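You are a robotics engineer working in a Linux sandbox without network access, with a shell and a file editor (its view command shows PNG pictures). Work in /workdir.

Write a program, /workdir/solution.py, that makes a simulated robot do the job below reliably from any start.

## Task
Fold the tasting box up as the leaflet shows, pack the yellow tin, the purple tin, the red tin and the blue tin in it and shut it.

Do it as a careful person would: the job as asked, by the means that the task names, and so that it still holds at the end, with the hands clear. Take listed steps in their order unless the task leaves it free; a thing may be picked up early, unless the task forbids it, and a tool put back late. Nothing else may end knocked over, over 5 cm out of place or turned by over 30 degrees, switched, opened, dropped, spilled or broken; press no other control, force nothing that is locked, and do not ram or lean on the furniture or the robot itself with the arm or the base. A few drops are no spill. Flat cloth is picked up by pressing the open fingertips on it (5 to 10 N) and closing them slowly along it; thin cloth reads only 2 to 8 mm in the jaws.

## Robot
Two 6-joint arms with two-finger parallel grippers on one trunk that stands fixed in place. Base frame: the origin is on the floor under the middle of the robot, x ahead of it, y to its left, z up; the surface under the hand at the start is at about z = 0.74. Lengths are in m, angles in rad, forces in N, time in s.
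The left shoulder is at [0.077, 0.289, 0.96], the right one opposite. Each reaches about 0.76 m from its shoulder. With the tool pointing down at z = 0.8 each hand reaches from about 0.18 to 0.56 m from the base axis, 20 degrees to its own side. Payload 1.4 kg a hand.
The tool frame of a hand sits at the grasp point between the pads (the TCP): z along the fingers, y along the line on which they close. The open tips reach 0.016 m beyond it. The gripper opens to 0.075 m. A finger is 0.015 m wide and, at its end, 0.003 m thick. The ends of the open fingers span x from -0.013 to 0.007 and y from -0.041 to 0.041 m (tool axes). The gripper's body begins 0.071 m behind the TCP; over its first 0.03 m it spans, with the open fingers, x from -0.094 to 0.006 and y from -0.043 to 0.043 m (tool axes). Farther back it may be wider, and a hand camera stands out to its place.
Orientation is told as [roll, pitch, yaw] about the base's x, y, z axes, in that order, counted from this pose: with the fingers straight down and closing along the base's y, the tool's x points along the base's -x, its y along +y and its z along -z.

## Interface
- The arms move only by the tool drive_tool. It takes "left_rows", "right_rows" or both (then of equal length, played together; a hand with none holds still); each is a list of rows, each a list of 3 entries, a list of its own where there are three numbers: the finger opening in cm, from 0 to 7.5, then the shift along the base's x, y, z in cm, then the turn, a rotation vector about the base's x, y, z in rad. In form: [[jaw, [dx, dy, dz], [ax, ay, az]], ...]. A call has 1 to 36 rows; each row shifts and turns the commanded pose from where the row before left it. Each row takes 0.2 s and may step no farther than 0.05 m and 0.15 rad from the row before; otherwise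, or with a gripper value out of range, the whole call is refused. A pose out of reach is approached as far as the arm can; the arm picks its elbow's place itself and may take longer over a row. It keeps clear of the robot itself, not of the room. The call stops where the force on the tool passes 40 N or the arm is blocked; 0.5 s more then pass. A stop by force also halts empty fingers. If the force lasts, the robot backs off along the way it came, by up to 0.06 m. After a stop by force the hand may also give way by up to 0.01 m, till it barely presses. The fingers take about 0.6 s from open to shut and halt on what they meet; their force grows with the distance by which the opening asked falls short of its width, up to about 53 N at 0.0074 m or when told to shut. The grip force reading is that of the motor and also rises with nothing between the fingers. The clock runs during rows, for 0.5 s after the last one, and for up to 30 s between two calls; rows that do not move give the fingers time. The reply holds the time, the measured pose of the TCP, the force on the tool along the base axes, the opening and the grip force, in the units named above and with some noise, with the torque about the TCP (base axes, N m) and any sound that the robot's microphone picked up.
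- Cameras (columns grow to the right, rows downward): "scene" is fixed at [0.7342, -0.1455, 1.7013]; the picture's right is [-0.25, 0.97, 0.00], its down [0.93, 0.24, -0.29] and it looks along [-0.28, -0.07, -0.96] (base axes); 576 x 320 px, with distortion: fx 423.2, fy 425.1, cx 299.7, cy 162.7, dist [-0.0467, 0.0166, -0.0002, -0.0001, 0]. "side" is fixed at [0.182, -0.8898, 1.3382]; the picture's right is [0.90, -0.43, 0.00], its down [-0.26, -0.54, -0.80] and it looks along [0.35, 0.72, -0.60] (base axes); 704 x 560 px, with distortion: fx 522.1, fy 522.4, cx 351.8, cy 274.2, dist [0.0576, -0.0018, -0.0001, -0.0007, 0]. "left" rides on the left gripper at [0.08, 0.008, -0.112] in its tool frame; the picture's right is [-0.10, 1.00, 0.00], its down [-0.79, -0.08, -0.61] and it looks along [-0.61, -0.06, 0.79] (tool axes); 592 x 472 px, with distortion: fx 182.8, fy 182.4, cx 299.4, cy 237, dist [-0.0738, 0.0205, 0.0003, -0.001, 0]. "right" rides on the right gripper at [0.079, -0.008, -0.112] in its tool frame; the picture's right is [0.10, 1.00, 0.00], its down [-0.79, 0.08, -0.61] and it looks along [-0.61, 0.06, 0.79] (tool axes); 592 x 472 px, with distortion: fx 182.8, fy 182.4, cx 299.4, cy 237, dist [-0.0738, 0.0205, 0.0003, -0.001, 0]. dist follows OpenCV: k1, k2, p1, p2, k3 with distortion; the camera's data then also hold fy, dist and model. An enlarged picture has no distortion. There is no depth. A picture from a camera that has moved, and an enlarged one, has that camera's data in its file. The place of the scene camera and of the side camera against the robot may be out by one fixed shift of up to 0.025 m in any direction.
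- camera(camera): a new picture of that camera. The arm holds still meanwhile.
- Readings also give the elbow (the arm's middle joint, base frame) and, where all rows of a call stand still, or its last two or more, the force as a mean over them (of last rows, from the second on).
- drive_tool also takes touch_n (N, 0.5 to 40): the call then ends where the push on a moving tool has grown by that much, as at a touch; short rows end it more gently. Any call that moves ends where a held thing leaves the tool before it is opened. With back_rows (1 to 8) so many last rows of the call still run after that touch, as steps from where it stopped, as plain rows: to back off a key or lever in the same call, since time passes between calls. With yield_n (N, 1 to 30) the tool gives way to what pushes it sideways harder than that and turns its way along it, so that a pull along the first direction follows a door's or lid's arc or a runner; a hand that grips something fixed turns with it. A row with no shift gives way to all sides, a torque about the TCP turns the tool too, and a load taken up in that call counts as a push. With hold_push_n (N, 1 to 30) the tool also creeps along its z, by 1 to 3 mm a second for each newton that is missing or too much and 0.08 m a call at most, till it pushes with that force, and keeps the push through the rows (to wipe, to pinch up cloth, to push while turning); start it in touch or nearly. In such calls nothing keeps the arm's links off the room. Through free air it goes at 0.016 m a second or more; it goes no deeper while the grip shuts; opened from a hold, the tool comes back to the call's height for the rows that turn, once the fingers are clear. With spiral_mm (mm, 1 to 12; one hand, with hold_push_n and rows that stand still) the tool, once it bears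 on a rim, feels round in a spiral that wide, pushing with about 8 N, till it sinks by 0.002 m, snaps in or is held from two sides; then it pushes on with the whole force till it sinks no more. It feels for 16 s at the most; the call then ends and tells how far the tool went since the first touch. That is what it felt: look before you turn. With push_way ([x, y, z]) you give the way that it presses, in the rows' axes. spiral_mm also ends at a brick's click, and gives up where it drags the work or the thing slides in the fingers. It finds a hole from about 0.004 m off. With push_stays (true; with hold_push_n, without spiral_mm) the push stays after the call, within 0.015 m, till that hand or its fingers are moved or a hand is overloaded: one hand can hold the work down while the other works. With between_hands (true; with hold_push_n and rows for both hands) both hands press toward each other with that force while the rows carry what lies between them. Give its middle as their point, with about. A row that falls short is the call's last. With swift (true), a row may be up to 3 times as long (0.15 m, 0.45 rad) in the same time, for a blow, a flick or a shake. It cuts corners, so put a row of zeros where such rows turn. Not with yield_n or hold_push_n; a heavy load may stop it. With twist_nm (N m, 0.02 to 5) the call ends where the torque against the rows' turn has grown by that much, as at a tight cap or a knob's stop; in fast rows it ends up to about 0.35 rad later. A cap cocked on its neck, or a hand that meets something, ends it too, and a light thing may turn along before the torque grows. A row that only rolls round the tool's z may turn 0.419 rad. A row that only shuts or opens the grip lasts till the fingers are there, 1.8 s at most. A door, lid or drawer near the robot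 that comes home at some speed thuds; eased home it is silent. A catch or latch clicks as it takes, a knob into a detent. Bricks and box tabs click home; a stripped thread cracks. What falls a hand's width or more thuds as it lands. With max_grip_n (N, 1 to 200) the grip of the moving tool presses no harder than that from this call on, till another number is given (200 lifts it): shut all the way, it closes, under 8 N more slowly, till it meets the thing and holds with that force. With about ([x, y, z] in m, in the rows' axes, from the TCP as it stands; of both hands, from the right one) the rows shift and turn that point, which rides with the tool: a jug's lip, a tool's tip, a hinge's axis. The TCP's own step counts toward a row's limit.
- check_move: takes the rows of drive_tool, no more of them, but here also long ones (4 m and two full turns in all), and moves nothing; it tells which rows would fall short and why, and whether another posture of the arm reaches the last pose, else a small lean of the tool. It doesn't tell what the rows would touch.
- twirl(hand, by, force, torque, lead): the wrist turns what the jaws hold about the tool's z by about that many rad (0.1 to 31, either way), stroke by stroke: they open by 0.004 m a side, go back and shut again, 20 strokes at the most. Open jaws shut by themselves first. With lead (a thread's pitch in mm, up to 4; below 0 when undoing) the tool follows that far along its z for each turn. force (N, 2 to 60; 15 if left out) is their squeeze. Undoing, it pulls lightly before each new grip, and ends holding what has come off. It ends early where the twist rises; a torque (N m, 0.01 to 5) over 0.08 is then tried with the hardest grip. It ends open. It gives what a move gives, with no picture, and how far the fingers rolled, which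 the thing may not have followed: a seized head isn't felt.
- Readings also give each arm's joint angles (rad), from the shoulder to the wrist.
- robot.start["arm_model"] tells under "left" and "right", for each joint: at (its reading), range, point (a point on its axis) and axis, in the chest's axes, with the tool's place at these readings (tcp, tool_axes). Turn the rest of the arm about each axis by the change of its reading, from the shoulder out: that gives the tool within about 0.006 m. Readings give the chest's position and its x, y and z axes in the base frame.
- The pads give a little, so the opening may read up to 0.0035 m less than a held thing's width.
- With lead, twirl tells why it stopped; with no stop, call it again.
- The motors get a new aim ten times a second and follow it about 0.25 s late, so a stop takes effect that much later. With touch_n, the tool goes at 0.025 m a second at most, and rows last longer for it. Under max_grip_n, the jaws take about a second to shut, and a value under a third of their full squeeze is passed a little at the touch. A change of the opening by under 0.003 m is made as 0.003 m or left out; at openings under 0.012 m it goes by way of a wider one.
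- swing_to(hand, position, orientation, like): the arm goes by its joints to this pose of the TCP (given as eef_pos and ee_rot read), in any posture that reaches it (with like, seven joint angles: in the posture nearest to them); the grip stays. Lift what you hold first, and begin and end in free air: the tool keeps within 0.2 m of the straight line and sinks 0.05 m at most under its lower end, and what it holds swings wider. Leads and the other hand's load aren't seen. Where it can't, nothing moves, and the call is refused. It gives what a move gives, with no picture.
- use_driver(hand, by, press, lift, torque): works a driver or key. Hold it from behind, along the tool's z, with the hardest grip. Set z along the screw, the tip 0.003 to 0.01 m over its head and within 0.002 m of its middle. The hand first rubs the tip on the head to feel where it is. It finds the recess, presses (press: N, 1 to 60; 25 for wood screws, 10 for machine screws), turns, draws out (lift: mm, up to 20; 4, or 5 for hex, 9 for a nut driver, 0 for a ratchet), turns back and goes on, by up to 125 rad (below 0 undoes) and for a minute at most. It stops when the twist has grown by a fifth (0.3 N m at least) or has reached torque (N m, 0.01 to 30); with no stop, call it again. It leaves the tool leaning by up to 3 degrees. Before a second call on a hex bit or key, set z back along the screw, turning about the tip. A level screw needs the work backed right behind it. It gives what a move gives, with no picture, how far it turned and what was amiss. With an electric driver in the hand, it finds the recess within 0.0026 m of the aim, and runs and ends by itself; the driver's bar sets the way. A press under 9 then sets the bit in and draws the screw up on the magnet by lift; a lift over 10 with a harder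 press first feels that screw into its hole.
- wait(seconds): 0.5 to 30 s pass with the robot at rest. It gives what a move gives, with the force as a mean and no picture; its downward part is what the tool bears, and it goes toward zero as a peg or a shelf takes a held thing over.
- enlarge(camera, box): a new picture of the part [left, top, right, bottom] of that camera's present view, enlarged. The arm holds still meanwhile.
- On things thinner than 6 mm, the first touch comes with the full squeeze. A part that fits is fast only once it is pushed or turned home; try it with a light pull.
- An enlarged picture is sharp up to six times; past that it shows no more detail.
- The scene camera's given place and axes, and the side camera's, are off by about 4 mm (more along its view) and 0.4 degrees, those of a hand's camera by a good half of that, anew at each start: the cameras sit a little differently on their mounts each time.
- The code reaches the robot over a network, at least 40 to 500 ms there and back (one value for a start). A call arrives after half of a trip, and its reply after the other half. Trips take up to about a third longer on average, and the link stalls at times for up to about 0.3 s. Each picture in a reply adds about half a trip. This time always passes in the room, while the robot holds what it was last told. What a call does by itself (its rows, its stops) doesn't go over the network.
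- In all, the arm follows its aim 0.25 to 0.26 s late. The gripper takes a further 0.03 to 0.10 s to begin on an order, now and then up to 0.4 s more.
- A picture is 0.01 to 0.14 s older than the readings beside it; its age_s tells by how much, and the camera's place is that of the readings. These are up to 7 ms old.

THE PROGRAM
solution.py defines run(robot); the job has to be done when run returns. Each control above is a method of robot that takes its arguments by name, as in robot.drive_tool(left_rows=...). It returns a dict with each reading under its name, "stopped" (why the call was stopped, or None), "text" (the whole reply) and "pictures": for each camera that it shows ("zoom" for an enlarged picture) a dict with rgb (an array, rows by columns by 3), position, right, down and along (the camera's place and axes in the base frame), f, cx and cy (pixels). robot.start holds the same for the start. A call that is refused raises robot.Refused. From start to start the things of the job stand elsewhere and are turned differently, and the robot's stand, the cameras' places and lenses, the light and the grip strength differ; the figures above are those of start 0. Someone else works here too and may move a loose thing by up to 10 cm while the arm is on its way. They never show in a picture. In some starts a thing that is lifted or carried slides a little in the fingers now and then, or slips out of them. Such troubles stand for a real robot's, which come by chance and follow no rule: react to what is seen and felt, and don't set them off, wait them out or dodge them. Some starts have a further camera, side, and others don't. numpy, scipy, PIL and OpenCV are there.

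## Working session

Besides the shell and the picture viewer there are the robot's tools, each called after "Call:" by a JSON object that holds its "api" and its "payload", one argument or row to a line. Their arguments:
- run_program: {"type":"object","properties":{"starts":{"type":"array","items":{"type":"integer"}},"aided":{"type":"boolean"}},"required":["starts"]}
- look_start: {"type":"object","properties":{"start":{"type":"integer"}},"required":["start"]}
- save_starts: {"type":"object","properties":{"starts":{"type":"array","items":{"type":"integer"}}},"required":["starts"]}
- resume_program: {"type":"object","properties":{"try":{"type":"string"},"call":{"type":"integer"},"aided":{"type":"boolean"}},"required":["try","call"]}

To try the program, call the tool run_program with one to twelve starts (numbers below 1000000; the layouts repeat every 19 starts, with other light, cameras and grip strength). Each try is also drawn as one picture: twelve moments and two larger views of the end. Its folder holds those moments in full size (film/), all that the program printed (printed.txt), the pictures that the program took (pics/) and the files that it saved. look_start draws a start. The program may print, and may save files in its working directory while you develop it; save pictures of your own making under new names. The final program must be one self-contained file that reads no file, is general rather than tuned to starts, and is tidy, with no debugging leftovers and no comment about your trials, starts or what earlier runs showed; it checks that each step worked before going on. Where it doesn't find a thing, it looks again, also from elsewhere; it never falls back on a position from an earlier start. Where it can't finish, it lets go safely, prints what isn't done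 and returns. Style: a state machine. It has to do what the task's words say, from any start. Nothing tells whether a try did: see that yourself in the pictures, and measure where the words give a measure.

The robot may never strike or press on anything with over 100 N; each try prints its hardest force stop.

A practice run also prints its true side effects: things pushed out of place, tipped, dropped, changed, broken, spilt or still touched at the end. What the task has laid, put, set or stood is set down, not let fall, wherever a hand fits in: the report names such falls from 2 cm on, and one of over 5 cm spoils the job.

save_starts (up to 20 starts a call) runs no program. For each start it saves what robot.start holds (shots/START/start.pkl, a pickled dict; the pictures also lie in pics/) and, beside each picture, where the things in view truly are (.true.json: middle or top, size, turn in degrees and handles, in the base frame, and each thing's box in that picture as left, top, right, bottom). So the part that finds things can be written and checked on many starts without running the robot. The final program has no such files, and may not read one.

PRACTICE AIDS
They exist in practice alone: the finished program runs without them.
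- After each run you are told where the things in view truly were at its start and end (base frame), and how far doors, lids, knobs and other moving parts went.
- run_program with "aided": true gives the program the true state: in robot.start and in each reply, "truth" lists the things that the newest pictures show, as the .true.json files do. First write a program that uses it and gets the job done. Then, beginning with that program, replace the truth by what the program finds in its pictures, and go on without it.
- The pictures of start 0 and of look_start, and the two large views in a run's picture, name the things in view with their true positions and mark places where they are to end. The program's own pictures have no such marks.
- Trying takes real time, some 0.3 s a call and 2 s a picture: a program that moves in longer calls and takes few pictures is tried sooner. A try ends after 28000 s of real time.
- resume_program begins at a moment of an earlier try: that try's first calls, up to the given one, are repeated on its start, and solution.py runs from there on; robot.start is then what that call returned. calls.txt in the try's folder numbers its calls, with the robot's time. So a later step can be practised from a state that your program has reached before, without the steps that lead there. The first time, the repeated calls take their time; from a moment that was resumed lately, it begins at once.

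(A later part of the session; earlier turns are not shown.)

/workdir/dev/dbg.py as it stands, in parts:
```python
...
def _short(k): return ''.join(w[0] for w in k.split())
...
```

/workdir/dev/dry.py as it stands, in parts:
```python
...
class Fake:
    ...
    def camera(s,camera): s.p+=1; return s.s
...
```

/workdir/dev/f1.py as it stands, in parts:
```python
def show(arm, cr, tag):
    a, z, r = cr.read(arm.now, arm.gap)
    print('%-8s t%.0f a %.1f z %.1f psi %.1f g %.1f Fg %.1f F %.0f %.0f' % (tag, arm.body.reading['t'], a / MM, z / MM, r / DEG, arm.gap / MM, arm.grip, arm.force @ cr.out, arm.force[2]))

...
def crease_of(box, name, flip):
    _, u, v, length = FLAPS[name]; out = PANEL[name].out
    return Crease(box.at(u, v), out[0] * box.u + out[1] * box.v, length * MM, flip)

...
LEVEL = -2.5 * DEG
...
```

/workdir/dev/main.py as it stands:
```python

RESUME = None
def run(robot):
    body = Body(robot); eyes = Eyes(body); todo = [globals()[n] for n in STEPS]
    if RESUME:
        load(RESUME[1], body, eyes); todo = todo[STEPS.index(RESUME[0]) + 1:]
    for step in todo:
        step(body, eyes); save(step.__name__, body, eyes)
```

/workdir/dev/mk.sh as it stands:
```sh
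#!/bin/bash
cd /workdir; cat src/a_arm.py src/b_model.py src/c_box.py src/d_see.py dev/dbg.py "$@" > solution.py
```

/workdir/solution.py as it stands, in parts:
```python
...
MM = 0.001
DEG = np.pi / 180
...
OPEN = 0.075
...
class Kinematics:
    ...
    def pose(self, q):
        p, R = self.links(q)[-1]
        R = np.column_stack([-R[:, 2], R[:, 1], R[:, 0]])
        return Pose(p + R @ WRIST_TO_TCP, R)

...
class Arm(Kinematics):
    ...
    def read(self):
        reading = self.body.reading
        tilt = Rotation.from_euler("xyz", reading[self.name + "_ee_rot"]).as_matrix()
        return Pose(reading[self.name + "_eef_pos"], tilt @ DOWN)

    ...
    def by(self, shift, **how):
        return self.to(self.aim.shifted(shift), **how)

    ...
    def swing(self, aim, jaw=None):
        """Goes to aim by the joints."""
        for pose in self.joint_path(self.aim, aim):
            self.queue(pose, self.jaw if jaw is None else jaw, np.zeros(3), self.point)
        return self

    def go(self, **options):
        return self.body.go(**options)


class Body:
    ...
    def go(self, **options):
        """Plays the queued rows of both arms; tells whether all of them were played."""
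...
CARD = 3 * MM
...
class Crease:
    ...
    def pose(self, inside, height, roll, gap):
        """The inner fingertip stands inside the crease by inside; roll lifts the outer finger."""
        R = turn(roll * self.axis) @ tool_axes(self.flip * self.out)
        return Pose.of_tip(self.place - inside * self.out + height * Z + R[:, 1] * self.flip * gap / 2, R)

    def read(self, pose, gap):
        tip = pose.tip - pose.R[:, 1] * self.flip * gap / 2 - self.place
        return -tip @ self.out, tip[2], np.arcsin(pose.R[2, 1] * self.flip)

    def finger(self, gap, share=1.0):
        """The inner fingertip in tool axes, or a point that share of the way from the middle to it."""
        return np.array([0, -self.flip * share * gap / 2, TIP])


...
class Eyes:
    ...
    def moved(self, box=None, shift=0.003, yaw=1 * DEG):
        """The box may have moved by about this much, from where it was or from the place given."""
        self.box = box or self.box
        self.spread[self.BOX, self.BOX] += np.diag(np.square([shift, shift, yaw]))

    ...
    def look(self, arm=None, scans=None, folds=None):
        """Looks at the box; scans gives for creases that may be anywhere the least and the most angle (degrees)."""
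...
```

View /workdir/dev/m.png

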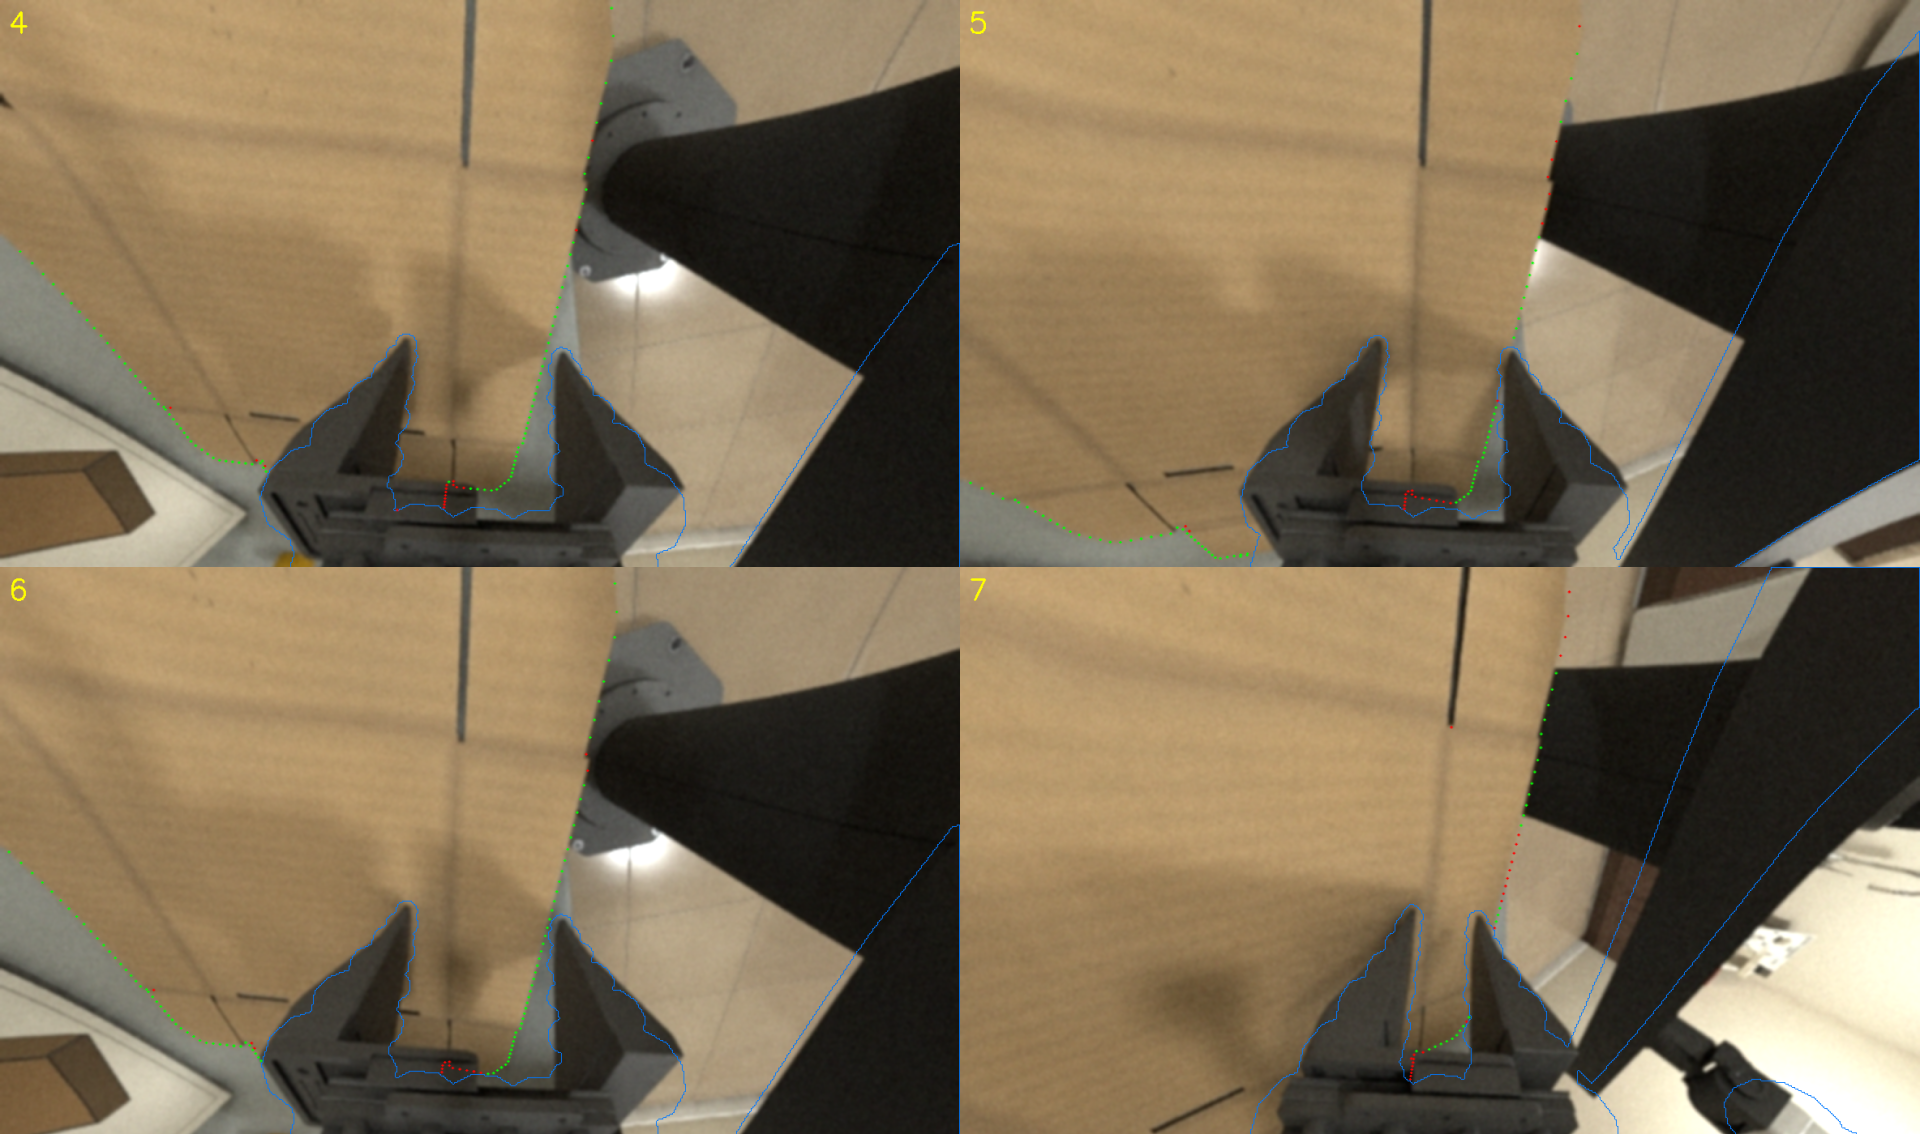

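```bash
cd /workdir; cat >> dev/dbg.py <<'E'
def angle(body, arm, name):
    r = body.robot.camera(camera=arm.name)
    th = {t['name'].replace('tasting box ', '').replace('lid wing', 'wing').replace('lid flap', 'tuck'): t for t in r['truth']}
    print('      true', ' '.join('%s=%.1f' % (_short(k), th[k]['now']) for k in name.split(',') if k in th), 'tasting box' in th and (th['tasting box']['centre'], th['tasting box']['tilt'])); return th
E
cat > dev/f3.py <<'E'

def test(body, eyes):
    arm = body.right
    for s, name, N, F in ((1, 'right side', 25, 15), (-1, 'left side', 25, 20)):
        cr = crease_of(eyes.box, name, s); L = cr.length; start = OPEN - L - 5 * MM
        arm.swing(cr.pose(start, 0.07, LEVEL, OPEN), jaw=OPEN).go(); eyes.look(arm); cr = crease_of(eyes.box, name, s)
        arm.to(cr.pose(start, 0.010, LEVEL, OPEN), speed=0.06).go(); show(arm, cr, 'hover')
        a = cr.read(arm.now, OPEN)[0]
        arm.to(cr.pose(start + (start - a) / 2, CARD - MM, LEVEL - 1 * DEG, OPEN), speed=0.02).to(push=-N * Z, point=cr.finger(OPEN, 0.6)).go(); show(arm, cr, 'down')
        inside = cr.read(arm.now, OPEN)[0]; g = L + inside
        arm.to(cr.pose(inside, CARD - MM, LEVEL - 1 * DEG, g), jaw=0.04, point=cr.finger(g, 0.7), rows=5).go(max_grip_n=F); show(arm, cr, 'close')
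        roll = LEVEL
        for to in (8, 16, 24, 32, 40):
            g = arm.gap; inside = cr.read(arm.now, g)[0]
            n = 7
            for t in np.arange(1, n + 1) / n:
                arm.to(cr.pose(inside, CARD, roll + t * (to * DEG - roll), g - t * 2 * MM), spin=9, push=-N * Z, point=cr.finger(g))
            arm.go(); roll = to * DEG; show(arm, cr, 'roll'); angle(body, arm, name)
            if arm.grip < 2: break
        inside, _, roll = cr.read(arm.now, arm.gap)
        arm.to(cr.pose(inside + 4 * MM, CARD + 2 * MM, roll, OPEN), jaw=OPEN, push=0, rows=4).to(cr.pose(start, 0.011, LEVEL, OPEN)).by(0.07 * Z).go(max_grip_n=200)
        eyes.moved(); eyes.look(arm, {name: (0, 70)})
E
dev/mk.sh dev/f1.py dev/f3.py dev/main.py; echo "STEPS=['begin','test']" >> solution.py
```

```text
(no output)
```

Call:
{"api": "run_program", "payload": {
  "starts": [7],
  "aided": true
}}

```text
start 7: the program ran to its end; ended at 53 s after 31 calls; force stops 0; side effects: none; picture: runs/028_start7/film.png
truly, at the start (base frame, m): tasting box middle [0.398, -0.071, 0.741], turned 160.0 degrees; tin middle [0.63, 0.222, 0.756], turned 114.0 degrees; tasting box inside top [0.397, -0.072, 0.743], turned 160.0 degrees; tin middle [0.432, 0.213, 0.756], turned -101.0 degrees; tin middle [0.398, 0.382, 0.756], turned 32.0 degrees; tin middle [0.54, 0.317, 0.756], turned -172.0 degrees; tasting box right side middle [0.297, -0.034, 0.741], turned to -0.0 degrees (shut 90.0, open 0.0); tasting box right back ear middle [0.261, -0.134, 0.741], turned to 0.0 degrees (shut 90.0, open 0.0); tasting box right front ear middle [0.334, 0.067, 0.741], turned to -0.0 degrees (shut 90.0, open 0.0); tasting box back wall middle [0.361, -0.171, 0.741],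 turned to -0.0 degrees (shut 90.0, open 0.0); tasting box front wall middle [0.434, 0.03, 0.741], turned to -0.0 degrees (shut 90.0, open 0.0); tasting box right lid wing middle [0.235, -0.237, 0.741], turned to 0.0 degrees (shut 90.0, open 0.0); tasting box wall top middle [0.444, 0.056, 0.741], turned to -0.0 degrees (shut 90.0, open 0.0); tasting box inner wall middle [0.453, 0.083, 0.741], turned to -0.0 degrees (shut 90.0, open 0.0); tasting box lid middle [0.327, -0.267, 0.741], turned to -0.0 degrees (shut 90.0, open 0.0); tasting box left side middle [0.498, -0.107, 0.741], turned to -0.0 degrees (shut 90.0, open 0.0)
truly, at the end (base frame, m): tasting box middle [0.395, -0.071, 0.742], turned 160.0 degrees; tin middle [0.63, 0.222, 0.756], turned 114.0 degrees; tasting box inside top [0.395, -0.072, 0.743], turned 160.0 degrees; tin middle [0.432, 0.213, 0.756], turned -101.0 degrees; tin middle [0.398, 0.382, 0.756], turned 32.0 degrees; tin middle [0.54, 0.317, 0.756], turned -172.0 degrees; tasting box left side middle [0.496, -0.107, 0.745], turned to 8.1 degrees (shut 90.0, open 0.0); tasting box left back ear middle [0.46, -0.207, 0.745], turned to 0.1 degrees (shut 90.0, open 0.0); tasting box left front ear middle [0.532, -0.006, 0.745], turned to 0.1 degrees (shut 90.0, open 0.0); tasting box back wall middle [0.359, -0.171, 0.742], turned to -0.0 degrees (shut 90.0, open 0.0); tasting box front wall middle [0.432, 0.03, 0.742], turned to 0.0 degrees (shut 90.0, open 0.0); tasting box wall top middle [0.441, 0.056, 0.742], turned to -0.0 degrees (shut 90.0, open 0.0); tasting box inner wall middle [0.451, 0.083, 0.742], turned to -0.0 degrees (shut 90.0, open 0.0); box leaflet middle [0.707, -0.105, 0.873], turned -85.0 degrees; tasting box right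 side middle [0.295, -0.035, 0.746], turned to 11.2 degrees (shut 90.0, open 0.0); tasting box left lid wing middle [0.415, -0.302, 0.742], turned to 0.0 degrees (shut 90.0, open 0.0)
truly, parts that move: tasting box right side turns from 90 (shut) to 0 (open) degrees: -0 at the start, -0 to 33.9 on the way, 11.2 at the end; tasting box right back ear turns from 90 (shut) to 0 (open) degrees: 0 at the start, 0 to 0 on the way, 0 at the end; tasting box right front ear turns from 90 (shut) to 0 (open) degrees: -0 at the start, -0 to -0 on the way, 0 at the end; tasting box back wall turns from 90 (shut) to 0 (open) degrees: -0 at the start, -0 to -0 on the way, -0 at the end; tasting box front wall turns from 90 (shut) to 0 (open) degrees: -0 at the start, -0 to -0 on the way, 0 at the end; tasting box right lid wing turns from 90 (shut) to 0 (open) degrees: 0 at the start, 0 to 0 on the way, 0 at the end; tasting box wall top turns from 90 (shut) to 0 (open) degrees: -0 at the start, -0 to -0 on the way, -0 at the end; tasting box inner wall turns from 90 (shut) to 0 (open) degrees: -0 at the start, -0 to -0 on the way, -0 at the end
SAVED begin t2.5
  look3 r q0.93 0.392 -0.073 70 err -6 -2 -0 tilt 0 
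hover    t9 a 20.1 z 13.6 psi -2.5 g 75.1 Fg 0.1 F -0 1
down     t11 a 18.0 z 2.2 psi -2.0 g 74.5 Fg 0.1 F -2 24
close    t18 a 15.9 z 2.1 psi -2.2 g 69.4 Fg 11.3 F -0 25
roll     t20 a 17.9 z 2.1 psi 6.6 g 68.6 Fg 15.1 F 2 23
      true rs=12.0 ([0.396, -0.07, 0.741], 0)
roll     t23 a 16.2 z 2.5 psi 15.8 g 66.4 Fg 10.3 F 1 24
      true rs=24.5 ([0.396, -0.07, 0.741], 0)
roll     t26 a 13.4 z 2.7 psi 23.9 g 62.1 Fg 9.0 F 2 23
      true rs=32.6 ([0.396, -0.07, 0.741], 0)
roll     t28 a 8.8 z 3.1 psi 30.4 g 40.8 Fg 0.1 F 0 24
      true rs=11.2 ([0.396, -0.07, 0.741], 0)
  look4 r q0.92 0.391 -0.071 70 err -5 -1 -0 tilt 0 rs=12/11
  look5 r q0.91 0.393 -0.071 70 err -3 -1 -0 tilt 0 
hover    t37 a 18.9 z 14.1 psi -2.2 g 74.8 Fg 0.1 F 1 1
down     t40 a 21.3 z 0.2 psi -2.4 g 74.5 Fg 0.0 F -1 26
close    t41 a 17.9 z -0.0 psi -2.6 g 68.3 Fg 15.6 F -0 24
roll     t44 a 18.5 z 0.6 psi 7.1 g 67.5 Fg 16.3 F 3 23
      true ls=13.6 ([0.398, -0.071, 0.741], 0)
roll     t46 a 14.9 z 1.1 psi 16.2 g 63.2 Fg 11.2 F 0 25
      true ls=24.4 ([0.398, -0.071, 0.741], 0)
roll     t49 a 1.9 z 1.0 psi 24.3 g 38.9 Fg 0.0 F 1 20
      true ls=8.1 ([0.398, -0.071, 0.741], 0)
  look6 r q0.91 0.394 -0.071 70 err -1 0 0 tilt 0 ls=7/8
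SAVED test t52.7
```

```bash
cd /workdir; cut -c1-130 runs/019_start9/printed.txt | tail -22; echo; cut -c1-130 runs/023_start9/printed.txt | tail -30; cat dev/e8.py | head -50
```

```text
down A 18.1 9.0 B 56.5 0.6 psi -6.5 g 75.1 Fg 0.1 F 1 12 ang -0.0 [0. 0. 1.] 0
press A 18.0 7.0 B 56.7 -0.7 psi -5.9 g 75.1 Fg 0.0 F 1 26
close A 17.2 6.2 B 46.2 0.1 psi -5.5 g 63.7 Fg 14.6 F 8 24
c1 A 18.7 3.8 B 44.1 7.7 psi 3.6 g 62.9 Fg 11.7 F 10 24 ang 12.2 [-1.  0.  1.] 0
c1 A 18.8 2.9 B 43.3 11.0 psi 7.4 g 62.6 Fg 9.8 F 7 22 ang 17.1 [-1.  0.  1.] 0
c1 A 16.2 1.2 B 42.1 14.0 psi 12.4 g 59.7 Fg 9.4 F 6 19 ang 22.8 [-1.  0.  1.] 0
c1 A 14.9 -0.3 B 41.0 16.2 psi 16.4 g 58.3 Fg 8.7 F 4 23 ang 27.1 [-1. -1.  1.] 0
c1 A 13.0 -1.5 B 20.2 9.9 psi 19.1 g 35.1 Fg 0.0 F 3 20 ang 9.7 [-1.  0.  1.] 0
open A 12.1 5.8 B 62.1 6.8 psi 0.8 g 74.2 Fg 0.0 F 1 16 ang 9.7 [-1.  1.  1.] 0
c2 A 12.5 3.3 B 45.0 8.6 psi 5.2 g 57.8 Fg 13.5 F 8 20 ang 13.8 [-1.  1.  1.] 0
c2 A 3.3 1.2 B 43.3 12.8 psi 14.0 g 48.1 Fg 6.6 F 2 14 ang 20.3 [-1.  0.  1.] 0
c2 A 0.0 -1.3 B 40.9 18.8 psi 26.1 g 45.6 Fg 10.8 F 4 12 ang 31.7 [-1.  0.  1.] 0
r t42 [ 0.3025 -0.2445  0.7662] err [-25.2  -8.8  33.6] F [-0.6, 0.8, 0.5] gap 0.0311 ['stopped in row 4 (right hand): the held th
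c2 A -12.1 4.1 B 36.7 23.0 psi 37.6 g 31.1 Fg 0.1 F 0 0 ang 11.7 [-1.  0.  2.] 0
c2 A -10.2 -4.1 B 12.7 -2.1 psi 38.1 g 3.2 Fg 0.0 F 1 9 ang 7.2 [-1.  0.  2.] 0
c2 A -11.0 -4.6 B 13.7 -2.3 psi 41.0 g 3.5 Fg 0.1 F -0 8 ang 7.2 [-1.  0.  2.] 0
   TRUE [[0.397, -0.227, 0.742], -172.0, 0] {'rs': 7.2}
end A 27.9 72.4 B 31.4 81.2 psi 8.5 g 59.9 Fg 0.0 F -0 -2 ang 9.8 [-4. -6.  2.] 0

open A 2 6.3 B 73 6.5 psi 0.2 g 74.8 Fg 0.1 F 1 11 M 0.32 ang 20.2 [0. 0. 1.] 0
c3 A 2 4.2 B 48 3.4 psi -0.9 g 49.7 Fg 0.1 F 5 25 M 0.47 ang 20.2 [0. 0. 2.] 0
c3 A 2 3.8 B 44 3.8 psi 0.0 g 45.9 Fg 21.5 F 5 26 M 0.46 ang 21.2 [0. 0. 1.] 0
c3 A -2 6.2 B 41 6.6 psi 0.6 g 39.2 Fg 29.3 F 7 28 M 0.56 ang 24.6 [-0. -2.  2.] 0
c3 A -7 8.3 B 39 9.4 psi 2.0 g 32.7 Fg 35.6 F 7 30 M 0.57 ang 29.4 [-0. -2.  2.] 0
c3 A -10 11.1 B 37 12.6 psi 3.3 g 27.0 Fg 47.8 F 6 33 M 0.64 ang 34.8 [-0. -2.  1.] 0
c3 A -11 10.2 B 38 12.0 psi 3.9 g 27.0 Fg 48.3 F 8 32 M 0.66 ang 35.1 [-0. -2.  1.] 0
pinch A -11 10.1 B 37 12.0 psi 4.0 g 27.0 Fg 31.8 F 8 33 M 0.73 ang 35.4 [-0. -3.  1.] 0
tilt A -6 12.2 B 32 20.8 psi 18.9 g 26.7 Fg 30.9 F 2 21 M 0.46 ang 51.4 [-0. -3.  1.] 0
tilt A -3 18.4 B 19 28.8 psi 33.6 g 18.9 Fg 27.0 F -2 18 M 0.35 ang 75.9 [-1. -2.  1.] 0
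tilt A -9 21.8 B 15 27.2 psi 42.5 g 8.1 Fg 10.5 F -1 11 M -0.03 ang 135.1 [ 4. 31.  1.] 0
   TRUE [[0.361, -0.228, 0.741], -178.0, 0] {'rs': 135.2, 'rbe': -1.1, 'rfe': -1.0}
end A 29 57.6 B 40 69.1 psi 9.4 g 70.2 Fg 0.0 F 2 -1 M 0.06 ang 79.4 [ 5. 23.  2.] 0
def hinge(b,name,cam='scene'):
    T=b.r.camera(camera=cam)['truth']
    a=[t['now'] for t in T if t['name']=='tasting box '+name]
    return (a[0] if a else None),T
def run(robot):
    b=Bot(robot); h='right'; s=1; name='right side'
    c,u,v=boxframe(robot.start['truth'])
    out=s*v; H=c+out*0.0815; e=np.cross(Z,out)
    R0=np.column_stack([-u,v,-Z])
    def P(a,z,psi,g,j=None):
        R=rv(-rad(psi)*e)@R0
        return (H-out*a/1000+Z*z/1000+R[:,1]*s*g/2000-0.016*R[:,2],R,(g if j is None else j)/10)
    def read():
        p,S=b.pose(h); g=b.last[h+'_finger_gap']; A=p+0.016*S[:,2]-S[:,1]*s*g/2-H; Bt=A+S[:,1]*s*g
        return -A@out*1000,A[2]*1000,Bt@out*1000,Bt[2]*1000,np.degrees(np.arcsin(S[:,2]@out)),g*1000,b.last[h+'_grip_force']
    def show(tag,pic=True):
        print(tag,'A %.0f %.1f B %.0f %.1f psi %.1f g %.1f Fg %.1f'%read(),'F %.0f %.0f M %.2f'%(np.dot(b.last[h+'_wrist_force'],out),b.last[h+'_wrist_force'][2],np.dot(b.last[h+'_ft_torque'],e)),end=' ' if pic else '\n')
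        if pic:
            a,T=hinge(b,name,'right'); c2=[t for t in T if t['name']=='tasting box'][0]
            print('ang',a,np.round((c2['centre']-c)@np.array([u,out,Z]).T*1000),c2['tilt']); return a
    Fz=lambda: b.last[h+'_wrist_force'][2]
    r=read(); b.cmd[h]=P(r[0]+3,-40,42,46)[:2]
    b.go(h,[P(4,-30,40,46,75)]*2+[P(6,-12,20,75),P(6,5,0,75)],step=0.01,turn=0.08,say=False,max_grip_n=200); show('open')
    b.sync(h); z=-6
    b.go(h,[P(6,z,0,75)],step=0.005,say=False)
    for g in(50,42,34,26,18,10):
        b.go(h,[P(2,z,0,g)],step=0.005,say=False); show('c3')
    b.go(h,[P(0,z,0,3,0)]*4,say=False,max_grip_n=30); show('pinch')
    for psi in(15,30,38):
        b.go(h,[P(0,z,psi,3,0)],turn=0.05,say=False); show('tilt')
    robot.wait(seconds=5); b.zoom('side',H+Z*0.03,0.09)
    b.go(h,[P(0,0,30,3,0),P(0,3,0,3,0),P(0,8,0,3,2),P(10,15,0,60),P(30,70,10,70)],step=0.015,say=False); show('end')
```

```bash
cd /workdir && ls && ls dev src runs && wc -l src/*.py dev/*.py && cat src/a_arm.py
```

```text
dev
klog.pkl
log.pkl
pics
runs
shots
solution.py
src
start0
dev:
dbg.py
dry.py
e1.py
e2.py
e3.py
e4.py
e5.py
e6.py
e7.py
e8.py
e9.py
f1.py
f2.py
f3.py
feas1.py
fitcol.py
fitk.py
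geo.py
kerr.pkl
kin0.py
last.sh
lay.png
lay.py
lib0.py
looks.py
m.png
main.py
mk.sh
mont.py
ov.py
ov1.png
ov2.png
ov2.py
ov3.png
rect.png
rect.py
rect_raw.png
res.py
show.sh
top.py
v1.py
v2.py
v3.py
v4.py
v5.py
v6.py
v7.py
vlib.py

runs:
002_start0
003_start6
004_start14
005_start14
006_start14
007_start14
008_start14
009_start14
010_start14
011_start4
012_start8
013_start7
014_start14
015_start14
016_start18
017_start9
018_start9
019_start9
020_start14
021_start14
022_start9
023_start9
024_start14
025_start7
026_start14
026_start7
027_start7
028_start7

src:
a_arm.py
b_model.py
c_box.py
d_see.py
  309 src/a_arm.py
   98 src/b_model.py
   21 src/c_box.py
  333 src/d_see.py
   70 dev/dbg.py
   30 dev/dry.py
   20 dev/e1.py
   28 dev/e2.py
   34 dev/e3.py
   38 dev/e4.py
   37 dev/e5.py
   45 dev/e6.py
   20 dev/e7.py
   32 dev/e8.py
   14 dev/e9.py
   70 dev/f1.py
   25 dev/f2.py
   22 dev/f3.py
   29 dev/feas1.py
   12 dev/fitcol.py
   17 dev/fitk.py
   19 dev/geo.py
   19 dev/kin0.py
   24 dev/lay.py
  117 dev/lib0.py
   15 dev/looks.py
    8 dev/main.py
   12 dev/mont.py
   17 dev/ov.py
   10 dev/ov2.py
   28 dev/rect.py
    8 dev/res.py
   20 dev/top.py
   13 dev/v1.py
   15 dev/v2.py
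   16 dev/v3.py
   22 dev/v4.py
   12 dev/v5.py
   35 dev/v6.py
   25 dev/v7.py
   40 dev/vlib.py
 1779 total
"""Folds the tasting box, packs the four tins in it and shuts it."""
import cv2
import numpy as np
from scipy.optimize import least_squares
from scipy.spatial.transform import Rotation

X, Y, Z = np.eye(3)
MM = 0.001
DEG = np.pi / 180
TABLE = 0.74
DOWN = np.diag([-1.0, 1.0, -1.0])


class Trouble(Exception):
    """A step did not work."""


def turn(vector):
    return cv2.Rodrigues(np.asarray(vector, float))[0]


def turn_of(matrix):
    return Rotation.from_matrix(matrix).as_rotvec()


def unit(vector):
    return np.asarray(vector, float) / np.linalg.norm(vector)


def heading(angle):
    return np.array([np.cos(angle), np.sin(angle), 0.0])


def wrap(angle):
    return (angle + np.pi) % (2 * np.pi) - np.pi


# ---------------------------------------------------------------- the arms

JOINT_LOW = np.array([-2.58, -1.53, 0.45, -1.535, -1.535, -2.059])
JOINT_HIGH = np.array([2.58, 2.05, 3.054, 1.535, 1.535, 2.059])
JOINT_STIFFNESS = np.array([80.0, 80.0, 80.0, 10.0, 10.0, 10.0])
JOINT_FLEX = np.array([0.0005, 0.0005, 0.0005, 0.009, 0.009, 0.009])
HAND_WEIGHT, HAND_MIDDLE = np.array([0, 0, -9.0]), np.array([-0.04, 0, -0.11])
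UPPER_ARM, FOREARM, FOREARM_RISE, WRIST = 0.264, 0.245, 0.06, 0.074
WRIST_TO_TCP = np.array([0.044, 0.0, 0.1663])
TIP = 0.016
OPEN = 0.075
ROW_TIME = 0.2


class Pose:
    """Place p and axes R of a TCP."""

    def __init__(self, p, R):
        self.p, self.R = np.array(p, float), np.array(R, float)

    @staticmethod
    def of_tip(tip, R):
        return Pose(tip - TIP * R[:, 2], R)

    @property
    def tip(self):
        return self.p + TIP * self.R[:, 2]

    def shifted(self, shift):
        return Pose(self.p + shift, self.R)

    def turned(self, vector, about):
        R = turn(vector)
        return Pose(about + R @ (self.p - about), R @ self.R)

    def toward(self, other, share):
        R = turn(share * turn_of(other.R @ self.R.T)) @ self.R
        return Pose.of_tip(self.tip + share * (other.tip - self.tip), R)

    def distance(self, other):
        return np.linalg.norm(other.p - self.p), np.linalg.norm(turn_of(other.R @ self.R.T))


def tool_axes(closing, pointing=-Z):
    """Axes of a tool whose fingers point one way and close along another."""
    z = unit(pointing)
    y = unit(closing - z * (closing @ z))
    return np.column_stack([np.cross(y, z), y, z])


def hand_balls(side, jaw):
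    """Balls (x, y, z, radius; tool axes) that cover a hand."""
    finger = [(4, 13, 1.3, 3), (-3, 13, 1.3, 3), (3, 3, 2.5, 4), (-13, 3, 2.5, 4), (-5, 3, 2.5, 4), (2, -10, 4, 5),
              (-24, -10, 4, 5), (-11, -10, 4, 5), (0, -25, 7, 7), (-18, -25, 7, 7), (-36, -25, 7, 7), (-3, -42, 11, 10),
              (-27, -42, 11, 10), (-50, -42, 10, 9), (-6, -62, 14, 13), (-32, -62, 14, 13), (-58, -62, 14, 13),
              (-85, -66, 13, 11)]
    balls = [(x, s * (jaw / MM / 2 + y), z, r) for s in (-1, 1) for x, z, y, r in finger]
    balls += [(x, y, -81, 13) for x in (-82, -57, -31, -6) for y in (-34, -17, 0, 17, 34)]
    balls += [(-44, 0, z, 30) for z in (-110, -135, -160, -175)] + [(-82, 0, -100, 16)]
    balls += [(x, 8 * side, -125, 8) for x in (0, 20, 40, 60)] + [(88, 8 * side, -121, 17)]
    return np.array(balls) * MM


def gap_between(first, second):
    apart = np.linalg.norm(first[:, None, :3] - second[None, :, :3], axis=2)
    return (apart - first[:, None, 3] - second[None, :, 3]).min()


def gap_to_trunk(balls):
    outside = np.maximum(np.maximum(balls[:, :3] - [0.14, 0.42, 0.84], [-0.1, -0.42, 0.78] - balls[:, :3]), 0)
    return (np.linalg.norm(outside, axis=1) - balls[:, 3]).min()


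class Kinematics:
    """Geometry and springiness of one arm; side is 1 for the left and -1 for the right."""

    def __init__(self, side):
        self.side = side
        self.root = np.array([0.06, 0.3 * side, 0.96])

    def joints(self, pose):
        """Joint angles that reach a pose, or None."""
        wrist = pose.p - pose.R @ WRIST_TO_TCP - self.root
        swing = np.arctan2(wrist[1], wrist[0])
        axes = turn(-swing * Z) @ pose.R
        lean = np.arcsin(np.clip(axes[1, 2], -1, 1))
        pitch = (np.arctan2(-axes[2, 2], axes[0, 2]) + np.pi / 2) % (2 * np.pi) - np.pi / 2
        x = (turn(pitch * Y) @ turn(lean * Z)).T @ axes[:, 0]
        out = np.hypot(wrist[0], wrist[1]) - 0.02 - WRIST * np.cos(pitch)
        up = wrist[2] + WRIST * np.sin(pitch)
        lower, span = np.hypot(FOREARM, FOREARM_RISE), np.hypot(out, up)
        at_shoulder = (UPPER_ARM ** 2 + span ** 2 - lower ** 2) / (2 * UPPER_ARM * span)
        at_elbow = (UPPER_ARM ** 2 + lower ** 2 - span ** 2) / (2 * UPPER_ARM * lower)
        if max(abs(at_shoulder), abs(at_elbow)) > 1:
            return None
        shoulder = np.arctan2(out, up) - np.arccos(at_shoulder)
        elbow = np.arccos(-at_elbow) + np.arctan2(FOREARM_RISE, FOREARM)
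        return np.array([swing, shoulder, elbow, pitch - shoulder - elbow + np.pi / 2, lean, np.arctan2(x[1], -x[2])])

    def links(self, q):
        """A point on each joint and the axes of the link beyond it."""
        offsets = [self.root, 0.02 * X, UPPER_ARM * Z, np.array([FOREARM, 0, FOREARM_RISE]), WRIST * X, 0 * X]
        turns = [q[0] * Z, q[1] * Y, (q[2] - np.pi / 2) * Y, q[3] * Y, q[4] * Z, q[5] * X]
        p, R, out = np.zeros(3), np.eye(3), []
        for offset, vector in zip(offsets, turns):
            p, R = p + R @ offset, R @ turn(vector)
            out.append((p, R))
        return out

    def pose(self, q):
        p, R = self.links(q)[-1]
        R = np.column_stack([-R[:, 2], R[:, 1], R[:, 0]])
        return Pose(p + R @ WRIST_TO_TCP, R)

    def margin(self, pose):
        """How far (rad) the nearest joint is from its stop at a pose; negative out of reach."""
        q = self.joints(pose)
        return -1.0 if q is None else min((q - JOINT_LOW).min(), (JOINT_HIGH - q).min())

    def rates(self, q, at):
        """How a point that rides on the hand moves (3 rows) and how the hand turns (3 rows) with each joint."""
        axes = [(p, R[:, axis]) for (p, R), axis in zip(self.links(q), (2, 1, 1, 1, 2, 0))]
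        points, ways = np.array(axes).transpose(1, 0, 2)
        return np.vstack([np.cross(ways, at - points).T, ways.T])

    def torques(self, q, pose, force, point):
        return force @ self.rates(q, pose.p + pose.R @ point)[:3]

    def balls(self, pose, jaw):
        """Balls (base frame) that cover the hand and the forearm."""
        hand = hand_balls(self.side, jaw)
        hand[:, :3] = pose.p + hand[:, :3] @ pose.R.T
        q = self.joints(pose)
        if q is None:
            return hand
        (elbow, A), (bend, B), (wrist, _) = self.links(q)[2:5]
        points = [wrist + B @ (0.06 * Z), wrist + B @ (0.03 * Z), bend + B @ [0.035, 0, 0.04], bend + 0.015 * B[:, 1],
                  bend - 0.015 * B[:, 1], elbow]
        points += [bend + t * (elbow + A @ [0.03, 0, 0.06] - bend) for t in np.linspace(0.15, 1, 6)]
        points += [elbow + t * (self.root - elbow) for t in (0.2, 0.4, 0.6, 0.8)]
        return np.vstack([hand, np.c_[points, np.full(len(points), 0.036)]])


class Arm(Kinematics):
    """One arm: moves are queued with to(), by(), swing() and stay(), and played by go().

    Its poses are true ones: offset holds by how much the joints stand off their readings.
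    """

    def __init__(self, body, name, side):
        super().__init__(side)
        self.body, self.name = body, name
        self.rows, self.offset = [], np.zeros(6)
        self.jaw = min(OPEN, self.gap)
        self.give_up()

    @property
    def read(self):
        reading = self.body.reading
        tilt = Rotation.from_euler("xyz", reading[self.name + "_ee_rot"]).as_matrix()
        return Pose(reading[self.name + "_eef_pos"], tilt @ DOWN)

    @property
    def now(self):
        pose = self.read
        q = self.joints(pose)
        if q is None:
            return pose
        load = self.torques(q, pose, HAND_WEIGHT, HAND_MIDDLE) - self.torques(q, pose, self.push, self.point)
        return self.pose(q + self.offset + JOINT_FLEX * load)

    @property
    def gap(self):
        return self.body.reading[self.name + "_finger_gap"]

    @property
    def grip(self):
        return self.body.reading[self.name + "_grip_force"]

    @property
    def force(self):
        return np.array(self.body.reading[self.name + "_wrist_force"])

    def give_up(self):
        """After a stop the robot aims at where it is."""
        self.push, self.point = np.zeros(3), TIP * Z
        self.aim, self.command = self.now, self.read

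    def correct(self, offset):
        q = self.joints(self.aim)
        if q is not None:
            self.aim = self.pose(q + offset - self.offset)
        self.offset = offset

    def loaded(self, aim, push, point):
        """What to command so that the soft arm stands at aim and pushes as asked at a point of the tool."""
        q = self.joints(aim)
        if q is None:
            raise Trouble("the %s arm cannot reach there" % self.name)
        load = self.torques(q, aim, push, point)
        sag = JOINT_FLEX * (self.torques(q, aim, HAND_WEIGHT, HAND_MIDDLE) - load)
        return self.pose(np.clip(q - self.offset - sag + load / JOINT_STIFFNESS, JOINT_LOW - [0, 0, 0.15, 0, 0, 0], JOINT_HIGH))

    def queue(self, aim, jaw, push, point):
        command = self.loaded(aim, push, point)
        shift, vector = command.p - self.command.p, turn_of(command.R @ self.command.R.T)
        parts = int(max(np.linalg.norm(shift) / 0.048, np.linalg.norm(vector) / 0.145)) + 1
        self.rows += [[float(np.clip(jaw, 0, OPEN) * 100), (shift * 100 / parts).tolist(), (vector / parts).tolist()]] * parts
        self.aim, self.command, self.jaw, self.push, self.point = aim, command, jaw, push, point

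    def to(self, aim=None, jaw=None, speed=0.12, spin=0.6, push=None, point=None, rows=1):
        """Goes straight to aim, while the push (N, at a point of the tool) changes evenly to the one given."""
        start, old_push, old_point = self.aim, self.push, self.point
        aim = start if aim is None else aim
        jaw = self.jaw if jaw is None else jaw
        push = old_push if push is None else push + np.zeros(3)
        point = old_point if point is None else point
        length, angle = start.distance(aim)
        time = max(length / speed, angle / spin, np.linalg.norm(push - old_push) / 30)
        count = max(rows, int(np.ceil(time / ROW_TIME - 1e-6)))
        for t in np.arange(1, count + 1) / count:
            self.queue(start.toward(aim, t), jaw, old_push + t * (push - old_push), old_point + t * (point - old_point))
        return self

    def by(self, shift, **how):
        return self.to(self.aim.shifted(shift), **how)

    def stay(self, seconds, jaw=None):
        return self.to(jaw=jaw, rows=int(round(seconds / ROW_TIME)))

    def joint_path(self, start, aim):
        first, last = self.joints(start), self.joints(aim)
        if first is None or last is None:
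            raise Trouble("the %s arm cannot reach there" % self.name)
        count = int(np.abs(last - first).max() / 0.1) + 1
        return [self.pose(first + t * (last - first)) for t in np.arange(1, count + 1) / count]

    def swing(self, aim, jaw=None):
        """Goes to aim by the joints."""
        for pose in self.joint_path(self.aim, aim):
            self.queue(pose, self.jaw if jaw is None else jaw, np.zeros(3), self.point)
        return self

    def go(self, **options):
        return self.body.go(**options)


class Body:
    """The robot with its two arms and its newest reading."""

    def __init__(self, robot):
        self.robot, self.reading = robot, robot.start
        self.left, self.right = self.arms = Arm(self, "left", 1), Arm(self, "right", -1)

    def other(self, arm):
        return self.left if arm is self.right else self.right

    def go(self, **options):
        """Plays the queued rows of both arms; tells whether all of them were played."""
        moving = [arm for arm in self.arms if arm.rows]
        count = max([len(arm.rows) for arm in moving], default=0)
        tracks = {}
        for arm in moving:
            tracks[arm.name + "_rows"] = arm.rows + [[arm.rows[-1][0], [0, 0, 0], [0, 0, 0]]] * (count - len(arm.rows))
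            arm.rows = []
        for first in range(0, count, 36):
            self.reading = self.robot.drive_tool(**{key: rows[first:first + 36] for key, rows in tracks.items()}, **options)
            if self.reading["stopped"] or "out of reach" in self.reading["text"]:
                for arm in moving:
                    arm.give_up()
                return False
        return True
```

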